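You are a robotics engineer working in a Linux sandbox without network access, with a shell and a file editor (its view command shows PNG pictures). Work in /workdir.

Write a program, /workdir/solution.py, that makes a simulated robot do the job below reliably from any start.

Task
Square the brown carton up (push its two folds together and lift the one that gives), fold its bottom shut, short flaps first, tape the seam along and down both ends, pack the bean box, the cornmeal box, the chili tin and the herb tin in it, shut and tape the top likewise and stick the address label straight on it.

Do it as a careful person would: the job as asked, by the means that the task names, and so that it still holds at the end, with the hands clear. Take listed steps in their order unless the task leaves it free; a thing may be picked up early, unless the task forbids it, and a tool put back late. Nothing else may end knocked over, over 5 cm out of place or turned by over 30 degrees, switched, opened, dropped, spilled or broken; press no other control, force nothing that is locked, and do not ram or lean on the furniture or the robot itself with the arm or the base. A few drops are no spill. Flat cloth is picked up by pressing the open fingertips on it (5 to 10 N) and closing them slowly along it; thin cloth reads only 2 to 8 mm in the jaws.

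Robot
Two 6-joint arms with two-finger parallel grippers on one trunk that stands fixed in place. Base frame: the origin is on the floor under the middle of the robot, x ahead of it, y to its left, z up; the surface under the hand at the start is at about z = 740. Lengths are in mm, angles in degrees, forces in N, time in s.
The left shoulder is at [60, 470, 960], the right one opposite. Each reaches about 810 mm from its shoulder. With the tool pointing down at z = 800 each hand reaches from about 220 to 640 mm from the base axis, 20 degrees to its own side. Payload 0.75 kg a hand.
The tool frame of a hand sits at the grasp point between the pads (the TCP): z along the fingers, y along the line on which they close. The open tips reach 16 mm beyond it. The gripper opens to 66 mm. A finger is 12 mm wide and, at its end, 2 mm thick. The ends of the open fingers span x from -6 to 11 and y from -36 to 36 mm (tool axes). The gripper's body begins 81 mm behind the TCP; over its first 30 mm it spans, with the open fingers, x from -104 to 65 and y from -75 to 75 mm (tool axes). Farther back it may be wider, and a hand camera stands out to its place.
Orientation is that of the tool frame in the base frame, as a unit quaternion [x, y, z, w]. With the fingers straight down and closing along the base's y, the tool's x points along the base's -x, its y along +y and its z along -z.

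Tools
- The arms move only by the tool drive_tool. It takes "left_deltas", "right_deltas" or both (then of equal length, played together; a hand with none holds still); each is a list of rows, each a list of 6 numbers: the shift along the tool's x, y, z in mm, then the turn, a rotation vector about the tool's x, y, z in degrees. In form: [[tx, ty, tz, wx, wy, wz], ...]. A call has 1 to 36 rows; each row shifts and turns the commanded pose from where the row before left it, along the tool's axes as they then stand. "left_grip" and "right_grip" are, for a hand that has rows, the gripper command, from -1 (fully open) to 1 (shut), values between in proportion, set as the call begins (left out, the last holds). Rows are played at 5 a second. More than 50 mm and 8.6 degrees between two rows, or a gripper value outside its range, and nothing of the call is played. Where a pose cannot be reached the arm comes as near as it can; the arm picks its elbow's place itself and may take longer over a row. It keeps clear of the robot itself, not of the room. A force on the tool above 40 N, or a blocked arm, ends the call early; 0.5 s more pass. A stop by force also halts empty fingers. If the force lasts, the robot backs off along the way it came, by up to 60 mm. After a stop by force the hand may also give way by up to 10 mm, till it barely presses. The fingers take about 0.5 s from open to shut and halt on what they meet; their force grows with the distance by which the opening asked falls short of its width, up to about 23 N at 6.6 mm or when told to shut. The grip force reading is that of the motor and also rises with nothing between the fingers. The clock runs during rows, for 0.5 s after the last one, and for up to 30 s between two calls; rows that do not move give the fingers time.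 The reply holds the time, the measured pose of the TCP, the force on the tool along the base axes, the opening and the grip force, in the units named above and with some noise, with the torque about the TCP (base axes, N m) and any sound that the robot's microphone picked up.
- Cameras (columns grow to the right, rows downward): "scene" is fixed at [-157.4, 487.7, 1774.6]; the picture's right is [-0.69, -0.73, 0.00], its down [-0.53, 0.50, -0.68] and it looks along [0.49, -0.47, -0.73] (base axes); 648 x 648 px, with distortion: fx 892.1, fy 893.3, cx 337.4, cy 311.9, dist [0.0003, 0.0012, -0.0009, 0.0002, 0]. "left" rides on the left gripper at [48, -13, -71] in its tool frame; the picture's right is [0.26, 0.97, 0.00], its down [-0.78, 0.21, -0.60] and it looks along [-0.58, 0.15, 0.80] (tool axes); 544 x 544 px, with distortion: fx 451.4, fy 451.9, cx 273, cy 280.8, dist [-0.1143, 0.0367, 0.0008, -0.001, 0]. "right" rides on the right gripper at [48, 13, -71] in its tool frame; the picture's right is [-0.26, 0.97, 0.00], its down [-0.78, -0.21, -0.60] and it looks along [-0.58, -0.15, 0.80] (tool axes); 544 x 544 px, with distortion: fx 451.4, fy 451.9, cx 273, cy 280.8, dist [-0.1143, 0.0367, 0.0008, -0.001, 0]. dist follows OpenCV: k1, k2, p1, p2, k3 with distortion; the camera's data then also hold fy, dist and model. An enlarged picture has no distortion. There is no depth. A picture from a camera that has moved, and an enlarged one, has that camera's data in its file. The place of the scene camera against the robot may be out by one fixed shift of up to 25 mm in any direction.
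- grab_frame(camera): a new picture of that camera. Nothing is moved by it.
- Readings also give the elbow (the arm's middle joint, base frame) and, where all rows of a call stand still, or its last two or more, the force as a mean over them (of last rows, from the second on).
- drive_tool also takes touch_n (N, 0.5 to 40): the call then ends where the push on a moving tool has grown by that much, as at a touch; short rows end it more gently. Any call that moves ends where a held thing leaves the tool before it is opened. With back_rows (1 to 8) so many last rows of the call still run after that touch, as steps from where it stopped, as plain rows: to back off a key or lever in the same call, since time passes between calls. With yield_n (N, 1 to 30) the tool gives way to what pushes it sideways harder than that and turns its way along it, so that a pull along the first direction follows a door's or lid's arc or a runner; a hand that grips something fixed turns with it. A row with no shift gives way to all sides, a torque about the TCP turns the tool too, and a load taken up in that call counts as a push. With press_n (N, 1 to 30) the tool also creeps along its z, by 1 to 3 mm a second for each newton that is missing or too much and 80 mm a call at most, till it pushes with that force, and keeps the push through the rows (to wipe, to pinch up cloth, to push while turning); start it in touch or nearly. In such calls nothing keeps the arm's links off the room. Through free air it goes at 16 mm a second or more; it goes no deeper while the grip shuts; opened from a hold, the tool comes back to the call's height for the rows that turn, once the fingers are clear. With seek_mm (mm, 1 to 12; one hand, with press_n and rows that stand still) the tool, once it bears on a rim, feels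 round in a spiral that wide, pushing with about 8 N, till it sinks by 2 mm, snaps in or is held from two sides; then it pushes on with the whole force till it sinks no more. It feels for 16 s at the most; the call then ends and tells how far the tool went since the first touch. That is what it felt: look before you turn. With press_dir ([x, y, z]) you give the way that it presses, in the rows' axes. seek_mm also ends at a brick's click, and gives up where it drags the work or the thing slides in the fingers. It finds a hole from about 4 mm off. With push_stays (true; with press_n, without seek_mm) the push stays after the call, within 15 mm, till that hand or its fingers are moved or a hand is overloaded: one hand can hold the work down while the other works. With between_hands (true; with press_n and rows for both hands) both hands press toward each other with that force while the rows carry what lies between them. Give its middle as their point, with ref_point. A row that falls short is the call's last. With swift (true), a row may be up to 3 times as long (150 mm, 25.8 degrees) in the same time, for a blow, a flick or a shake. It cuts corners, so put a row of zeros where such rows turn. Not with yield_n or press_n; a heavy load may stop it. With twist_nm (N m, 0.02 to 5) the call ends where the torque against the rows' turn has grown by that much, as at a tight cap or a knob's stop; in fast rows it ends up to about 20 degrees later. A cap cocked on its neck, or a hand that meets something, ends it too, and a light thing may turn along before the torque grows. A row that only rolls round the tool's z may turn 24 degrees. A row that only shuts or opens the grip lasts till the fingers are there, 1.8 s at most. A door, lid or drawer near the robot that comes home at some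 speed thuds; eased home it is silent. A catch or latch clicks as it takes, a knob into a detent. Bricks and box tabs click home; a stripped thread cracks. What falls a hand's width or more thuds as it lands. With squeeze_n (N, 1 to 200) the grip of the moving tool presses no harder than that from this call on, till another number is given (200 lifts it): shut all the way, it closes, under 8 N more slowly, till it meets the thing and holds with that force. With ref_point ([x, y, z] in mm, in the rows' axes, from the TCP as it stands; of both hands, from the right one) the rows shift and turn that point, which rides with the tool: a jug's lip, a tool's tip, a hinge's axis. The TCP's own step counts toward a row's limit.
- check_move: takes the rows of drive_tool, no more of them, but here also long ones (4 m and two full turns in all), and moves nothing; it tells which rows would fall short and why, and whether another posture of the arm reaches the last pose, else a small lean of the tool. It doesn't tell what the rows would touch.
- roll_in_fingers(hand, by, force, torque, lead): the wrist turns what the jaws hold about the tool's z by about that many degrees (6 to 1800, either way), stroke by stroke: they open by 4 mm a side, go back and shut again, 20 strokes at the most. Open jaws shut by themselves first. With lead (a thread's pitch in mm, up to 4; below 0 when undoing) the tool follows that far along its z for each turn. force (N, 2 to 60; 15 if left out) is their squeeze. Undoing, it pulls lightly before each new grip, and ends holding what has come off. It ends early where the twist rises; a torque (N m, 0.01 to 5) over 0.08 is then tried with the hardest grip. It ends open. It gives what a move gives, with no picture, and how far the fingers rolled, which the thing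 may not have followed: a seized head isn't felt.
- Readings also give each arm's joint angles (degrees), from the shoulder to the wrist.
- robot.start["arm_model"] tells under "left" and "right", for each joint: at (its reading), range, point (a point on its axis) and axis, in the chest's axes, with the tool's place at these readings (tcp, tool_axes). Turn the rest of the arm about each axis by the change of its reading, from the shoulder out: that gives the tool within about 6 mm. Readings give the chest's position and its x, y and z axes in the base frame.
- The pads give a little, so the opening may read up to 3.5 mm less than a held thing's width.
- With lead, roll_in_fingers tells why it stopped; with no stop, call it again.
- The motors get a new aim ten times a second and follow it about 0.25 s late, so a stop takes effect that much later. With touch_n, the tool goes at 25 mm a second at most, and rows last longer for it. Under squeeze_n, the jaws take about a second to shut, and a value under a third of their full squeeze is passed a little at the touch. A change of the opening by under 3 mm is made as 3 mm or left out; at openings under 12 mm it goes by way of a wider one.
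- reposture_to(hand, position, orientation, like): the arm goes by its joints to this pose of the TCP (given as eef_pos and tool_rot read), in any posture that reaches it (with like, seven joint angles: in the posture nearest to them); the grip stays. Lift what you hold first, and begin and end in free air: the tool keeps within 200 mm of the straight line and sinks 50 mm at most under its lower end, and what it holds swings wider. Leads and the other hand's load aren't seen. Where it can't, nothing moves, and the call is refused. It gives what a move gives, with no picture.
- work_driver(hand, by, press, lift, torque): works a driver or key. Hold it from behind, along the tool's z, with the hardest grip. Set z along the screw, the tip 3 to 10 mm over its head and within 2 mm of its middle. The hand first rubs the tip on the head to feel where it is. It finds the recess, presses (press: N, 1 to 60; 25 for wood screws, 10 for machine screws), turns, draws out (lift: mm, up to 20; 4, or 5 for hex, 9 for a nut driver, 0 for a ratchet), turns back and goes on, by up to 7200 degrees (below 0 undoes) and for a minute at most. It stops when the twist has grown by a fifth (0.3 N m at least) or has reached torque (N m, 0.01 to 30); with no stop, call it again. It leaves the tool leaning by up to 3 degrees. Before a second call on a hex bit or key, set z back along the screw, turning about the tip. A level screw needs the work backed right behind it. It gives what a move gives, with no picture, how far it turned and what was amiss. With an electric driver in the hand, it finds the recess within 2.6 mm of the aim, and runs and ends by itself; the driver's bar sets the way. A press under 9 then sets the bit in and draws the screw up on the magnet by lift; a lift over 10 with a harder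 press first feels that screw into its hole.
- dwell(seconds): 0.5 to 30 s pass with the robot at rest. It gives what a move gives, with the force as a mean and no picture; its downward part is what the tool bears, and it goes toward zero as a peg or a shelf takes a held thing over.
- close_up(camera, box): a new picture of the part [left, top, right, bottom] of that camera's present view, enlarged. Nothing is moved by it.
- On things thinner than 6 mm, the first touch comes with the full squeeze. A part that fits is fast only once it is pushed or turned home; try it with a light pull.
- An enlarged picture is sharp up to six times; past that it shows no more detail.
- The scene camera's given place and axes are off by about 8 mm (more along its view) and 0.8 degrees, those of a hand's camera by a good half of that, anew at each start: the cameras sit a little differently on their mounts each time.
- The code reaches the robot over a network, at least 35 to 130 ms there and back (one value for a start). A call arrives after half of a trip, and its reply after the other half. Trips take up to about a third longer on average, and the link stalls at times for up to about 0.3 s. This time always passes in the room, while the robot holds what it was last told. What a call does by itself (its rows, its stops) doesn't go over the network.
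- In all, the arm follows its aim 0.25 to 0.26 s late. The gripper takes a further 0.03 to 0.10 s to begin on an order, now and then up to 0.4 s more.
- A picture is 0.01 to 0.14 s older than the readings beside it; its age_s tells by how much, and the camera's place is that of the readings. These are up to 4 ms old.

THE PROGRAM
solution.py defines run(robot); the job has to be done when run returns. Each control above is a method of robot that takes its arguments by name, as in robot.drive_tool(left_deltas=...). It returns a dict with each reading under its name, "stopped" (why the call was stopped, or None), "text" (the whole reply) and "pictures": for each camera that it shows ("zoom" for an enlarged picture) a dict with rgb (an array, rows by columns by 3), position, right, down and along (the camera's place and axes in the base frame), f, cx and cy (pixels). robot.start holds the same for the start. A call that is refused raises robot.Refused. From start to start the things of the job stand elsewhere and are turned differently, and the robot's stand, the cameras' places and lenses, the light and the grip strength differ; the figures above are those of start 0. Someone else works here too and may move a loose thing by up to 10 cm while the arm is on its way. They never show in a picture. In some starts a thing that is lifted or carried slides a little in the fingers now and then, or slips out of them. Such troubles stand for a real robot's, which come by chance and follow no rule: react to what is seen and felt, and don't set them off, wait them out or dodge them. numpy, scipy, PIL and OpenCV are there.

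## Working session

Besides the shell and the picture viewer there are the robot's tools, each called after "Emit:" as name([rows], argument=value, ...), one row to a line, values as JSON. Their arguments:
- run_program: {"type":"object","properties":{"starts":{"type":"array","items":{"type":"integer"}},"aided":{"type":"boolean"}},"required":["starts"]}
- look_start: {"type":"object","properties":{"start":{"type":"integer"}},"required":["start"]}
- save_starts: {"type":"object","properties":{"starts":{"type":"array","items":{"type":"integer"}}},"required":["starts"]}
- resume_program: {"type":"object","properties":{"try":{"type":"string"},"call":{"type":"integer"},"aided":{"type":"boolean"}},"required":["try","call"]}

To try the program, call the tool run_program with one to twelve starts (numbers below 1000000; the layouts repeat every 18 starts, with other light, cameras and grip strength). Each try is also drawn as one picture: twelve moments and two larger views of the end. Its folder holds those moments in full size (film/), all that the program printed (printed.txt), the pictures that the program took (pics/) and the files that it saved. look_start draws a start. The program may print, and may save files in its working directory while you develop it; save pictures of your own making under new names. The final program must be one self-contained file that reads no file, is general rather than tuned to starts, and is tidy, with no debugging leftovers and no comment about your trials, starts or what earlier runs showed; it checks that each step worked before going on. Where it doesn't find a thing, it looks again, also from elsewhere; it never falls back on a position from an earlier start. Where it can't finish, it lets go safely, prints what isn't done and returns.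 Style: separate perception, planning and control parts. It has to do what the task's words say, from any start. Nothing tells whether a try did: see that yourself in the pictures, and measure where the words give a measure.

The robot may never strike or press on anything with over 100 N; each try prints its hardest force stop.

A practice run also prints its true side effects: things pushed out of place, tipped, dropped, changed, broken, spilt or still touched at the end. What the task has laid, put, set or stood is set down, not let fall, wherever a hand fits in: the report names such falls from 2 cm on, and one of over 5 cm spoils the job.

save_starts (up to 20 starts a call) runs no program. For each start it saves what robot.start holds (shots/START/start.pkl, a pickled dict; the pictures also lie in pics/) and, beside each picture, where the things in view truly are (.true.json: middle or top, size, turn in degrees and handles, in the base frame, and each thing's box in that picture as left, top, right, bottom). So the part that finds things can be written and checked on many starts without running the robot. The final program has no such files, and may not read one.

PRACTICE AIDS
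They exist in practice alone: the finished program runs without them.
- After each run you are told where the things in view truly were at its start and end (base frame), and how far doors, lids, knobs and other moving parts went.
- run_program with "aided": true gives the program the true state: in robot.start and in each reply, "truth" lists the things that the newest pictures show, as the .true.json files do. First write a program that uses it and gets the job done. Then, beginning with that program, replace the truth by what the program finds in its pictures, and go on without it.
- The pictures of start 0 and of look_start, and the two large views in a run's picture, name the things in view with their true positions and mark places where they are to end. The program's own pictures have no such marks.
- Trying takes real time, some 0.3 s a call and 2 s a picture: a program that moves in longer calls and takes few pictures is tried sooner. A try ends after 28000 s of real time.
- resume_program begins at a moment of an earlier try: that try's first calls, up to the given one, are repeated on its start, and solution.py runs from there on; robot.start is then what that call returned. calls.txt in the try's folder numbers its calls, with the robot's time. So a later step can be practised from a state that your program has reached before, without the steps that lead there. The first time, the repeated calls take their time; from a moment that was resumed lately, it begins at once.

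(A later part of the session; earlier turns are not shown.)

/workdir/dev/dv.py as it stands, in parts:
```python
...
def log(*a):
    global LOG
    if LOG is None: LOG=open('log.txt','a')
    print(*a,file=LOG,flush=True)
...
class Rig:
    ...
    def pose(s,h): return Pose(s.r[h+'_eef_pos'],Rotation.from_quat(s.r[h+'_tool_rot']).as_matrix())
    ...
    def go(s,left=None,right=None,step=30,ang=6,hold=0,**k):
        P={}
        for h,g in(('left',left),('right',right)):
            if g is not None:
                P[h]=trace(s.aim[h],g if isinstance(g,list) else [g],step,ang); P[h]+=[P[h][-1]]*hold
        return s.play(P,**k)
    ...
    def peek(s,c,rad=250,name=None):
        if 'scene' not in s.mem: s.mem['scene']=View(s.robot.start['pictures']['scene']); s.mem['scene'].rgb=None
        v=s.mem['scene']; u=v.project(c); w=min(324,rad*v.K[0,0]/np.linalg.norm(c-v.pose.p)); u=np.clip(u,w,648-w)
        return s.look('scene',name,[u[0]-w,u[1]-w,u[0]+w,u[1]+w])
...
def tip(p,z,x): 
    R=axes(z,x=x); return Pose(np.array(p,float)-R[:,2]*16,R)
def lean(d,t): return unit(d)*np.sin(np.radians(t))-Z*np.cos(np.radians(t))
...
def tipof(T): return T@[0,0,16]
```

Emit:
run_program(starts=[11], aided=true)

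```text
start 11: the program ran to its end; ended at 36 s after 24 calls; force stops 1, the hardest at 43 N; side effects: parcel white beans is still touched; picture: runs/013_start11/film.png
truly, at the start (base frame, mm): brown carton middle [372.0, -107.0, 742.0], turned -90.0 degrees; bean box middle [430.0, 91.0, 760.0], turned -176.0 degrees; brown carton inside top [327.0, -107.0, 818.0], turned -90.0 degrees; cornmeal box middle [554.0, 62.0, 760.0], turned -156.0 degrees; chili tin middle [297.0, 93.0, 760.0], turned 0.0 degrees; herb tin middle [383.0, 175.0, 760.0], turned -113.0 degrees; address label middle [502.0, 193.0, 815.0], turned -90.0 degrees; label feeder middle [528.0, 193.0, 777.0], turned -90.0 degrees; brown carton left bottom flap middle [287.0, -72.0, 748.0], turned to 0.0 degrees (shut 90.0, open 0.0); brown carton left wall middle [372.0, -72.0, 748.0], turned to 2.0 degrees (shut 90.0, open 0.0); brown carton front bottom flap middle [283.0, -107.0, 742.0], turned to 0.0 degrees (shut 90.0, open 0.0); brown carton back wall middle [372.0, -257.0, 751.0], turned to 178.0 degrees (shut 90.0, open 0.0); brown carton back bottom flap middle [283.0, -257.0, 751.0], turned to 0.0 degrees (shut 90.0, open 0.0); brown carton left top flap middle [457.0, -72.0, 748.0], turned to 0.0 degrees (shut 90.0, open 0.0); brown carton front top flap middle [461.0, -107.0, 742.0], turned to 0.0 degrees (shut 90.0, open 0.0); wooden tray middle [347.0, 440.0, 752.0], turned -90.0 degrees
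truly, at the end (base frame, mm): brown carton middle [393.0, -96.0, 742.0], turned -90.0 degrees; bean box middle [445.0, 103.0, 760.0], turned -176.0 degrees; brown carton inside top [348.0, -96.0, 819.0], turned -90.0 degrees; cornmeal box middle [554.0, 62.0, 760.0], turned -156.0 degrees; chili tin middle [297.0, 93.0, 760.0], turned 0.0 degrees; herb tin middle [383.0, 175.0, 760.0], turned -113.0 degrees; address label middle [502.0, 193.0, 815.0], turned -90.0 degrees; brown carton left wall middle [393.0, -61.0, 748.0], turned to 2.0 degrees (shut 90.0, open 0.0); brown carton left top flap middle [477.0, -61.0, 748.0], turned to 0.3 degrees (shut 90.0, open 0.0); brown carton left bottom flap middle [308.0, -61.0, 749.0], turned to -0.8 degrees (shut 90.0, open 0.0); brown carton front top flap middle [481.0, -96.0, 742.0], turned to -0.1 degrees (shut 90.0, open 0.0); red tape gun middle [391.0, -495.0, 769.0], turned 5.0 degrees; brown carton front bottom flap middle [304.0, -96.0, 742.0], turned to 0.6 degrees (shut 90.0, open 0.0); brown carton right wall middle [393.0, -281.0, 744.0], turned to 2.0 degrees (shut 90.0, open 0.0); brown carton right bottom flap middle [308.0, -281.0, 744.0], turned to 0.1 degrees (shut 90.0, open 0.0); brown carton back wall middle [393.0, -246.0, 751.0], turned to 178.0 degrees (shut 90.0, open 0.0)
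truly, parts that move: brown carton left bottom flap turns from 90 (shut) to 0 (open) degrees: 0 at the start, -0.8 to 0 on the way, -0.8 at the end; brown carton left wall turns from 90 (shut) to 0 (open) degrees: 2 at the start, 2 to 2.2 on the way, 2 at the end; brown carton front bottom flap turns from 90 (shut) to 0 (open) degrees: 0 at the start, 0 to 0.6 on the way, 0.6 at the end; brown carton back wall turns from 90 (shut) to 0 (open) degrees: 178 at the start, 177.8 to 178 on the way, 178 at the end; brown carton back bottom flap turns from 90 (shut) to 0 (open) degrees: 0 at the start, 0 to 0.2 on the way, 0.2 at the end; brown carton left top flap turns from 90 (shut) to 0 (open) degrees: 0 at the start, 0 to 0.3 on the way, 0.3 at the end; brown carton front top flap turns from 90 (shut) to 0 (open) degrees: 0 at the start, -0.1 to 0 on the way, -0.1 at the end; brown carton right bottom flap turns from 90 (shut) to 0 (open) degrees: -0 at the start, -0 to 0.1 on the way, 0.1 at the end
```

```bash
cd /workdir; W=150 ./last 4 400 'v0[2-9]*'
```

```text
/workdir/runs/013_start11
   carton [372.0, -107.0, 742.0] -90.0 0 in [327.0, -107.0, 818.0] kb=0 kw=178 fb=0 ft=0 lb=0 lt=0 lw=2
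#2 l [375.  24. 816.] e [3.  1.  0.1] [ 0. -1.  0.] F [-2.  4.  2.] M [0.05, 0.04, 0.01] op 66.1 q [ 53  44  67   2  63 -37]
#2 r [ 371. -387.  813.] e [-0.7  4.  -2.6] [ 1.  1. -0.] F [ 3.  1. -2.] M [-0.01, 0.03, -0.01] op 66.1 q [ 11  12 126   8  40 -84]
#3 l [375.  25. 770.] e [ 3.3  1.9 -1.1] [ 1. -1.  0.] F [ 1. -1.  1.] M [0.06, 0.01, 0.02] op 66.1 q [ 53  49  68   2  58 -37]
#3 r [ 371. -388.  770.] e [-1.2  3.5 -0.4] [ 1.  0. -0.] F [1. 1. 1.] M [-0.03, 0.06, -0.01] op 66.1 q [ 11  19 127  11  32 -88]
#4 l [375.  26. 754.] e [2.9 2.1 8.5] [ 0. -0.  0.] F [-1.  1.  2.] M [0.01, -0.18, 0.0] op 65.8 q [ 53  51  68   2  56 -37]
    {'stopped': "stopped in row 3 (left hand): the force on the tool changed by as much as was asked; th
#5 r [ 372. -388.  758.] e [-0.1  3.7 12.1] [ 1.  0. -0.] F [-0.  1.  1.] M [-0.01, -0.16, 0.02] op 66.1 q [ 11  21 127  12  29 -89]
    {'stopped': "stopped in row 3 (right hand): the force on the tool changed by as much as was asked; t
#6 l [376.   7. 756.] e [ 3.6  3.3 -0.2] [ 0. -0.  1.] F [ 3. -3. -1.] M [0.07, 0.03, -0.01] op 66.1 q [ 52  49  73  12  46 -44]
#6 r [ 368. -387.  759.] e [-4.1  0.6 -0.9] [-0.  1.  0.] F [ 2.  1. -2.] M [-0.02, 0.02, 0.0] op 66.1 q [  8  21 128  19  30 -98]
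#7 r [ 371. -376.  759.] e [ -0.8 -32.   -0.4] [-3.  0. -0.] F [1. 1. 0.] M [-0.03, -0.01, -0.07] op 66.1 q [   9   22  128   24   30 -100]
    {'stopped': "stopped in row 5 (right hand): the force on the tool changed by as much as was asked; t
   carton [372.0, -106.0, 742.0] -89.0 0 in [328.0, -107.0, 819.0] kb=0 kt=0 kw=178 fb=0 ft=0 lb=0 lt=0 lw=2 rb=-0
#9 l [379.   9. 755.] e [ 7.1  4.3 -0.6] [ 0. -0.  0.] F [ 2. -1.  1.] M [0.03, -0.18, -0.13] op 66.1 q [ 51  48  75  13  43 -46]
#9 r [ 369. -378.  771.] e [-3.1 -6.  -3.9] [0. 0. 0.] F [ 4. -2. -3.] M [-0.06, -0.02, -0.14] op 66.1 q [   6   20  129   29   32 -108]
   carton [372.0, -108.0, 745.0] -89.0 2 in [327.0, -106.0, 822.0] kb=0 kt=0 kw=178 fb=0 ft=0 lb=0 lt=0 lw=2 rb=-0
#11 l [379.   9. 755.] e [ 6.9  4.3 -0.3] [ 0. -0.  1.] F [ 3. -2.  2.] M [0.09, -0.13, -0.18] op 66.1 q [ 51  48  76  16  41 -49]
#11 r [ 368. -377.  785.] e [-4.4 -7.2 -4.5] [0. 0. 0.] F [ 2. -3. -3.] M [-0.03, -0.07, -0.14] op 66.1 q [   6   17  129   28   35 -107]
   carton [371.0, -108.0, 750.0] -89.0 4 in [327.0, -103.0, 826.0] kb=0 kt=0 kw=178 fb=0 ft=0 lb=0 lt=0 lw=2 rb=-0
#13 l [379.  10. 756.] e [6.7 4.4 0.3] [ 0. -0.  0.] F [ 2. -1.  3.] M [0.1, -0.14, -0.12] op 66.1 q [ 50  46  80  22  37 -55]
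#13 r [ 372. -372.  818.] e [  0.2 -12.   -3.2] [-0.  0. -0.] F [-0. -6. -2.] M [-0.09, -0.07, -0.17] op 66.1 q [   7   12  127   26   40 -102]
   carton [373.0, -106.0, 760.0] -89.0 9 in [328.0, -95.0, 836.0] kb=0 kt=0 kw=178 fb=0 ft=0 lb=0 lt=0 lw=2 rb=-0
#15 l [379.  13. 755.] e [6.7 5.3 0.7] [ 0. -0.  0.] F [-1.  4.  6.] M [0.13, -0.31, 0.13] op 65.8 q [ 48  45  85  35  31 -68]
#15 r [ 374. -360.  858.] e [  2.4 -29.7  -4. ] [-1. -0. -2.] F [ -2. -17.   1.] M [-0.14, 0.03, -0.08] op 66.1 q [  8   6 125  24  46 -96]
   carton [374.0, -103.0, 773.0] -88.0 15 in [329.0, -84.0, 847.0] kb=0 kt=0 kw=178 fb=-0 ft=0 lb=0 lt=0 lw=2 rb=-0
#17 l [390.  27. 756.] e [17.6 17.7  2.3] [ 1. -1.  1.] F [-1.  1.  0.] M [-0.01, 0.01, -0.01] op 66.1 q [ 45  44  91  55  28 -90]
#17 r [ 384. -338.  890.] e [ 12.5 -61.5  -6.4] [-4. -1. -2.] F [ 1. -0.  1.] M [-0.04, 0.05, 0.0] op 66.1 q [ 12   4 121  22  50 -89]
    {'stopped': 'stopped in row 12 (right hand): the arm was blocked (hand on something outside); the co
   carton [385.0, -87.0, 783.0] -88.0 20 in [338.0, -63.0, 855.0] kb=0 kt=0 kw=178 fb=-0 ft=0 lb=0 lt=0 lw=2 rb=-0
#19 l [396.  29. 759.] e [24.5 18.   6.5] [ 1. -3.  1.] F [-2.  1.  5.] M [0.43, -0.4, 0.29] op 65.5 q [  43   44   94   73   27 -110]
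#19 r [ 392. -339.  889.] e [  20.5 -113.9  -15.6] [-7. -1. -4.] F [ 2. -1.  0.] M [-0.01, 0.04, 0.03] op 66.1 q [ 12   5 119  20  50 -86]
    {'stopped': 'stopped in row 12 (right hand): the force on the tool passed its limit at 43 N (the rea
   carton [392.0, -87.0, 786.0] -88.0 20 in [344.0, -63.0, 857.0] kb=0 kt=0 kw=178 fb=-0 ft=0 lb=0 lt=0 lw=2 rb=-0
#21 r [ 388. -397.  888.] e [-4.1  1.8 -0.6] [0. 0. 0.] F [ 3.  0. -1.] M [-0.04, -0.04, -0.05] op 66.1 q [  2   4 122  21  53 -97]
   carton [393.0, -96.0, 742.0] -90.0 0 in [348.0, -96.0, 819.0] kb=0 kt=0 kw=178 fb=1 ft=-0 lb=-1 lt=0 lw=2 rb=0
#23 r [ 388. -398.  888.] e [-4.5  1.7 -0.6] [ 0.  0. -0.] F [ 3.  1. -1.] M [-0.05, 0.01, -0.05] op 66.1 q [  2   3 122  21  53 -97]
   carton [393.0, -96.0, 742.0] -90.0 0 in [348.0, -96.0, 819.0] kb=0 kt=0 kw=178 fb=1 ft=-0 lb=-1 lt=0 lw=2 rb=0
```

View /workdir/pics/a.jpg

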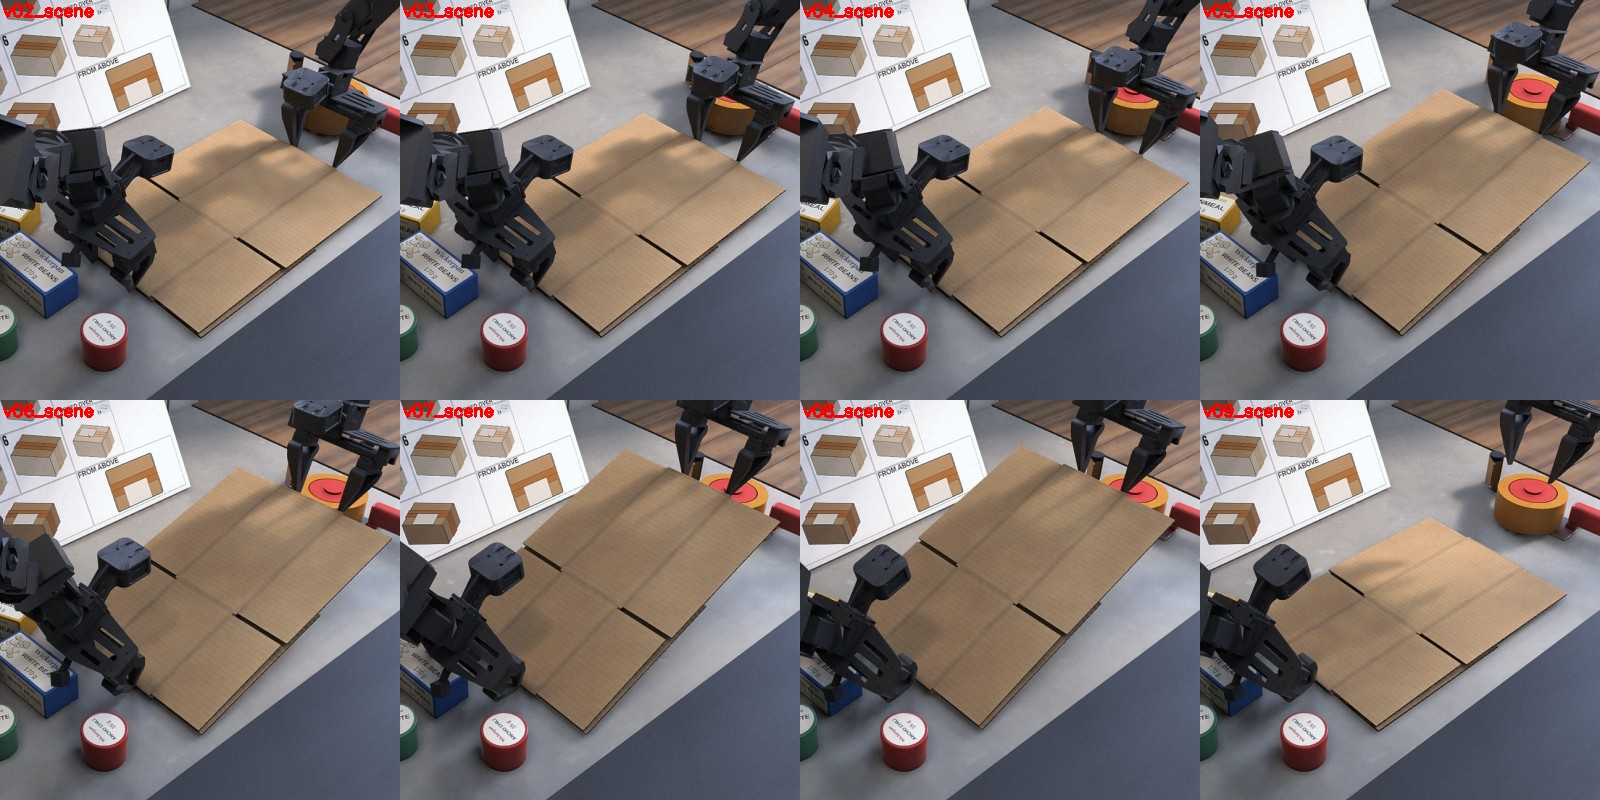

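```bash
cd /workdir; cat > dev/exp.py <<'E'
from dv import *
def run(robot):
    g=Rig(robot,('013_start11',5)); c=vec(372,-150,800)
    L=lambda y,z,t=5:tip((369,y,z),lean(-Y,t),Y)
    R=lambda y,z,t=5:tip((372,y,z),lean(Y,t),-Y)
    zl=tipof(g.pose('left'))[2]+2; zr=tipof(g.pose('right'))[2]+1; log(zl,zr)
    def ang():
        g.peek(c,260); t=g.truth; log('   ANG',t['brown carton left wall']['now'],t['brown carton']['centre'],t['brown carton']['tilt'])
    g.go(left=L(0,zl,15),right=R(-385,zr,10),step=5)
    for tl,tr in((15,15),(24,24),(33,10),(10,27)):
        log('TILT',tl,tr)
        g.quiet=True;g.go(left=L(8,zl,tl),right=R(-380,zr,tr),step=5);g.quiet=False
        for s in (10,22):
            g.go(left=L(4-s,zl,tl),right=R(-376+s,zr+3,tr),step=2,hold=10); ang()
        g.quiet=True;g.go(left=L(8,zl,tl),right=R(-380,zr,tr),step=5)
E
```

```text
(no output)
```

Emit:
resume_program(try="013_start11", call=5, aided=true)

```text
start 11: the program ran to its end; ended at 55 s after 25 calls; force stops 0; side effects: none; picture: runs/014_start11/film.png
truly, at the start (base frame, mm): brown carton middle [372.0, -107.0, 742.0], turned -90.0 degrees; bean box middle [430.0, 91.0, 760.0], turned -176.0 degrees; brown carton inside top [327.0, -107.0, 818.0], turned -90.0 degrees; cornmeal box middle [554.0, 62.0, 760.0], turned -156.0 degrees; chili tin middle [297.0, 93.0, 760.0], turned 0.0 degrees; herb tin middle [383.0, 175.0, 760.0], turned -113.0 degrees; address label middle [502.0, 193.0, 815.0], turned -90.0 degrees; label feeder middle [528.0, 193.0, 777.0], turned -90.0 degrees; brown carton left bottom flap middle [287.0, -72.0, 748.0], turned to 0.0 degrees (shut 90.0, open 0.0); brown carton left wall middle [372.0, -72.0, 748.0],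 turned to 2.0 degrees (shut 90.0, open 0.0); brown carton front bottom flap middle [283.0, -107.0, 742.0], turned to 0.0 degrees (shut 90.0, open 0.0); brown carton back wall middle [372.0, -257.0, 751.0], turned to 178.0 degrees (shut 90.0, open 0.0); brown carton back bottom flap middle [283.0, -257.0, 751.0], turned to 0.0 degrees (shut 90.0, open 0.0); brown carton left top flap middle [457.0, -72.0, 748.0], turned to 0.0 degrees (shut 90.0, open 0.0); brown carton front top flap middle [461.0, -107.0, 742.0], turned to 0.0 degrees (shut 90.0, open 0.0); wooden tray middle [347.0, 440.0, 752.0], turned -90.0 degrees
truly, at the end (base frame, mm): brown carton middle [388.0, -110.0, 742.0], turned -88.0 degrees; bean box middle [430.0, 91.0, 760.0], turned -176.0 degrees; brown carton inside top [344.0, -111.0, 818.0], turned -88.0 degrees; cornmeal box middle [554.0, 62.0, 760.0], turned -156.0 degrees; chili tin middle [297.0, 93.0, 760.0], turned 0.0 degrees; herb tin middle [383.0, 175.0, 760.0], turned -113.0 degrees; address label middle [502.0, 193.0, 815.0], turned -90.0 degrees; brown carton left wall middle [387.0, -75.0, 748.0], turned to 2.0 degrees (shut 90.0, open 0.0); brown carton right wall middle [394.0, -295.0, 744.0], turned to 2.0 degrees (shut 90.0, open 0.0); brown carton right bottom flap middle [309.0, -298.0, 744.0], turned to -0.0 degrees (shut 90.0, open 0.0); brown carton left bottom flap middle [302.0, -78.0, 748.0], turned to 0.0 degrees (shut 90.0, open 0.0); red tape gun middle [391.0, -495.0, 769.0], turned 5.0 degrees; brown carton back wall middle [393.0, -260.0, 751.0], turned to 178.0 degrees (shut 90.0, open 0.0); brown carton left top flap middle [472.0, -72.0, 748.0], turned to 0.0 degrees (shut 90.0, open 0.0); brown carton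 back bottom flap middle [304.0, -263.0, 751.0], turned to 0.0 degrees (shut 90.0, open 0.0); brown carton right top flap middle [479.0, -292.0, 744.0], turned to -0.0 degrees (shut 90.0, open 0.0)
truly, parts that move: brown carton left bottom flap turns from 90 (shut) to 0 (open) degrees: 0 at the start, 0 to 0 on the way, 0 at the end; brown carton left wall turns from 90 (shut) to 0 (open) degrees: 2 at the start, 2 to 2 on the way, 2 at the end; brown carton front bottom flap turns from 90 (shut) to 0 (open) degrees: 0 at the start, 0 to 0.2 on the way, 0.2 at the end; brown carton back wall turns from 90 (shut) to 0 (open) degrees: 178 at the start, 178 to 178 on the way, 178 at the end; brown carton back bottom flap turns from 90 (shut) to 0 (open) degrees: 0 at the start, 0 to 0 on the way, 0 at the end; brown carton left top flap turns from 90 (shut) to 0 (open) degrees: 0 at the start, 0 to 0 on the way, 0 at the end; brown carton front top flap turns from 90 (shut) to 0 (open) degrees: 0 at the start, 0 to 0 on the way, 0 at the end; brown carton back top flap turns from 90 (shut) to 0 (open) degrees: 0 at the start, 0 to 0 on the way, 0 at the end
```

```bash
cd /workdir; W=100 ./last 4 330 'v0[2468]*'
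```

```text
/workdir/runs/014_start11
740.7507585478527 743.0925012752933
#6 l [376.  10. 756.] e [ 7.3  6.4 -0.4] [ 0. -0.  1.] F [ 3. -3. -1.] M [0.05, 0.04, 0.01] op 66.1 
#6 r [ 371. -386.  759.] e [-1.2  1.7 -0. ] [-0.  0.  0.] F [ 4.  2. -0.] M [0.0, -0.13, 0.05] op 66
TILT 15 15
#8 l [374.   6. 756.] e [ 4.9  7.5 -0.6] [1. 0. 0.] F [-5. 11.  4.] M [0.0, -0.21, 0.0] op 65.8 q [ 
#8 r [ 371. -380.  760.] e [ -1.1 -10.1  -1.4] [-0.  1. -2.] F [ 0. -7. -2.] M [-0.05, 0.08, -0.26] 
   ANG 2.0 [373.0, -111.0, 742.0] 0
#10 l [380.   3. 756.] e [11.2 17.  -0.6] [2. 0. 0.] F [-8. 21.  9.] M [0.06, -0.24, -0.15] op 65.8 
#10 r [ 377. -381.  761.] e [  4.8 -23.3  -0.6] [-1. -0. -3.] F [ -2. -17.   1.] M [-0.04, 0.66, -0.
   ANG 2.0 [379.0, -113.0, 742.0] 0
TILT 24 24
#14 l [373.   5. 757.] e [4.2 4.6 1.3] [0. 0. 0.] F [-5. 10.  5.] M [-0.01, 0.03, 0.01] op 66.1 q [ 
#14 r [ 371. -385.  760.] e [ -1.2 -12.2  -0.6] [-0.  0. -2.] F [ 0. -9.  1.] M [-0.08, 0.15, -0.04]
   ANG 2.0 [376.0, -113.0, 742.0] 0
#16 l [376.   3. 756.] e [ 7.4 14.9  0.4] [1. 1. 1.] F [-9. 21. 12.] M [0.03, 0.45, -0.22] op 66.1 q
#16 r [ 373. -385.  760.] e [  1.3 -24.4  -0.6] [-1.  0. -3.] F [ -4. -16.   4.] M [-0.18, 0.34, -0.
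   ANG 2.0 [379.0, -115.0, 742.0] 0
TILT 33 10
#20 l [375.   8. 757.] e [5.6 5.4 2.5] [-0. -0.  0.] F [-5. 12.  7.] M [0.05, -0.12, 0.2] op 65.8 q 
#20 r [ 371. -379.  760.] e [ -0.6 -10.2  -1.3] [-0.  0. -1.] F [-1. -8. -3.] M [-0.03, 0.01, -0.29]
   ANG 2.0 [378.0, -110.0, 742.0] 0
#22 l [381.   4. 757.] e [11.8 13.7  2.7] [1. 0. 1.] F [-9. 22. 13.] M [0.11, -0.03, -0.08] op 65.8 
#22 r [ 376. -381.  761.] e [  4.2 -23.9  -0.4] [-1.  0. -4.] F [ -2. -17.   1.] M [-0.14, 0.28, -0.
   ANG 2.0 [384.0, -113.0, 742.0] 0
TILT 10 27
#26 l [373.   3. 759.] e [4.4 6.4 2.2] [1. 0. 0.] F [-5. 11.  5.] M [-0.03, 0.07, 0.05] op 66.1 q [ 
#26 r [ 372. -385.  760.] e [  0.3 -11.9   0.2] [-0.  0. -2.] F [ 1. -7. -1.] M [-0.03, 0.04, -0.15]
   ANG 2.0 [381.0, -112.0, 742.0] 0
#28 l [380.   0. 758.] e [10.5 15.5  1.2] [2. 1. 1.] F [-9. 21. 11.] M [0.04, 0.41, 0.06] op 66.1 q 
#28 r [ 374. -386.  760.] e [  1.8 -24.3  -0.1] [-1.  1. -4.] F [ -4. -17.   7.] M [-0.2, 0.46, -0.2
   ANG 2.0 [388.0, -114.0, 742.0] 0
```

```bash
cd /workdir; cat > dev/exp.py <<'E'
from dv import *
def run(robot):
    g=Rig(robot,('013_start11',5)); c=vec(372,-150,800)
    L=lambda y,z,t=5:tip((366,y,z),lean(-Y,t),Y)
    R=lambda y,z,t=5:tip((372,y,z),lean(Y,t),-Y)
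    zl=tipof(g.pose('left'))[2]+2; zr=tipof(g.pose('right'))[2]+1; log(zl,zr)
    def ang():
        g.peek(c,260); t=g.truth; log('   ANG',t['brown carton left wall']['now'],t['brown carton']['centre'],t['brown carton']['tilt'])
    g.peek(vec(260,-10,745),50);g.peek(vec(250,-180,745),70)
    g.go(left=L(0,zl,15),right=R(-385,zr,10),step=5)
    g.go(left=L(8,zl,20),right=R(-380,zr,20),step=5)
    g.go(left=L(-10,zl,20),right=R(-362,zr,20),step=2)
    for h in (10,20,35,55):
        g.go(left=L(-10-h*h/440,zl+h,20),step=2,hold=5); ang()
E
```

```text
(no output)
```

Emit:
resume_program(try="013_start11", call=5, aided=true)

```text
start 11: the program ran to its end; ended at 27 s after 13 calls; force stops 0; side effects: parcel right is still touched; picture: runs/015_start11/film.png
truly, at the start (base frame, mm): brown carton middle [372.0, -107.0, 742.0], turned -90.0 degrees; bean box middle [430.0, 91.0, 760.0], turned -176.0 degrees; brown carton inside top [327.0, -107.0, 818.0], turned -90.0 degrees; cornmeal box middle [554.0, 62.0, 760.0], turned -156.0 degrees; chili tin middle [297.0, 93.0, 760.0], turned 0.0 degrees; herb tin middle [383.0, 175.0, 760.0], turned -113.0 degrees; address label middle [502.0, 193.0, 815.0], turned -90.0 degrees; label feeder middle [528.0, 193.0, 777.0], turned -90.0 degrees; brown carton left bottom flap middle [287.0, -72.0, 748.0], turned to 0.0 degrees (shut 90.0, open 0.0); brown carton left wall middle [372.0, -72.0, 748.0], turned to 2.0 degrees (shut 90.0, open 0.0); brown carton front bottom flap middle [283.0, -107.0, 742.0], turned to 0.0 degrees (shut 90.0, open 0.0); brown carton back wall middle [372.0, -257.0, 751.0], turned to 178.0 degrees (shut 90.0, open 0.0); brown carton back bottom flap middle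 [283.0, -257.0, 751.0], turned to 0.0 degrees (shut 90.0, open 0.0); brown carton left top flap middle [457.0, -72.0, 748.0], turned to 0.0 degrees (shut 90.0, open 0.0); brown carton front top flap middle [461.0, -107.0, 742.0], turned to 0.0 degrees (shut 90.0, open 0.0); wooden tray middle [347.0, 440.0, 752.0], turned -90.0 degrees
truly, at the end (base frame, mm): brown carton middle [371.0, -119.0, 742.0], turned -89.0 degrees; bean box middle [430.0, 91.0, 760.0], turned -176.0 degrees; brown carton inside top [326.0, -119.0, 818.0], turned -89.0 degrees; cornmeal box middle [554.0, 62.0, 760.0], turned -156.0 degrees; chili tin middle [297.0, 93.0, 760.0], turned 0.0 degrees; herb tin middle [383.0, 175.0, 760.0], turned -113.0 degrees; address label middle [502.0, 193.0, 815.0], turned -90.0 degrees; brown carton right wall middle [373.0, -304.0, 744.0], turned to 2.0 degrees (shut 90.0, open 0.0); brown carton left wall middle [370.0, -84.0, 748.0], turned to 2.0 degrees (shut 90.0, open 0.0); red tape gun middle [391.0, -495.0, 769.0], turned 5.0 degrees; brown carton right bottom flap middle [288.0, -305.0, 744.0], turned to -0.0 degrees (shut 90.0, open 0.0); brown carton back wall middle [372.0, -269.0, 751.0], turned to 178.0 degrees (shut 90.0, open 0.0); brown carton left bottom flap middle [285.0, -85.0, 748.0], turned to 0.0 degrees (shut 90.0, open 0.0); brown carton left top flap middle [455.0, -83.0, 748.0], turned to 0.0 degrees (shut 90.0, open 0.0); brown carton back bottom flap middle [283.0, -270.0, 751.0], turned to 0.0 degrees (shut 90.0, open 0.0); brown carton back top flap middle [461.0, -268.0, 751.0], turned to 0.0 degrees (shut 90.0, open 0.0)
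truly, parts that move: brown carton left bottom flap turns from 90 (shut) to 0 (open) degrees: 0 at the start, 0 to 0 on the way, 0 at the end; brown carton left wall turns from 90 (shut) to 0 (open) degrees: 2 at the start, 2 to 2 on the way, 2 at the end; brown carton front bottom flap turns from 90 (shut) to 0 (open) degrees: 0 at the start, 0 to 0 on the way, 0 at the end; brown carton back wall turns from 90 (shut) to 0 (open) degrees: 178 at the start, 178 to 178 on the way, 178 at the end; brown carton back bottom flap turns from 90 (shut) to 0 (open) degrees: 0 at the start, 0 to 0 on the way, 0 at the end; brown carton left top flap turns from 90 (shut) to 0 (open) degrees: 0 at the start, 0 to 0 on the way, 0 at the end; brown carton front top flap turns from 90 (shut) to 0 (open) degrees: 0 at the start, 0 to 0 on the way, 0 at the end; brown carton back top flap turns from 90 (shut) to 0 (open) degrees: 0 at the start, 0 to 0 on the way, 0 at the end
```

```bash
cd /workdir; W=100 ./last 3 540 'v0[126]*'
```

```text
/workdir/runs/015_start11
740.7507585478527 743.0925012752933
#8 l [370.   8. 756.] e [ 4.5  4.1 -0.1] [ 0. -0.  1.] F [ 2. -3. -0.] M [0.06, 0.0, 0.01] op 66.1 q
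#8 r [ 371. -387.  759.] e [-1.2  0.6  0.1] [-0.  0.  0.] F [ 4.  1. -0.] M [0.0, -0.06, 0.03] op 66
#9 l [366.  11. 756.] e [-0.1 -2.8 -0.2] [ 0. -0. -0.] F [ 4. -5. -0.] M [-0.01, -0.08, -0.05] op 66
#9 r [ 370. -389.  760.] e [-1.7 -3.8  1.9] [-0.  0.  0.] F [-0. -5. 10.] M [-0.15, 0.28, 0.19] op 6
#10 l [369.  -2. 757.] e [2.9 2.6 1.5] [ 0. -0.  0.] F [-3.  9.  4.] M [-0.05, -0.01, 0.02] op 66.1 
#10 r [ 371. -390.  760.] e [ -1.1 -22.7   1.6] [-0.  0. -2.] F [ -9. -20.  21.] M [-0.35, 0.83, 0.5
#11 l [367.  -4. 761.] e [ 0.9  0.4 -4.6] [ 0. -0. -0.] F [ 2. -2. -2.] M [-0.05, -0.03, -0.04] op 6
   ANG 2.0 [371.0, -119.0, 742.0] 0
#13 l [366.  -4. 772.] e [ 0.2  1.  -4.2] [ 1.  0. -0.] F [ 1. -1. -2.] M [-0.05, -0.04, 0.03] op 66
   ANG 2.0 [371.0, -119.0, 742.0] 0
#15 l [366.  -5. 784.] e [-0.1  2.6 -6.4] [ 1.  0. -0.] F [ 0.  0. -3.] M [-0.04, -0.05, -0.01] op 6
   ANG 2.0 [371.0, -119.0, 742.0] 0
#17 l [366.  -9. 804.] e [ 0.2  2.1 -6.5] [1. 0. 0.] F [ 0.  0. -2.] M [-0.06, -0.07, 0.0] op 66.1 q
   ANG 2.0 [371.0, -119.0, 742.0] 0
```

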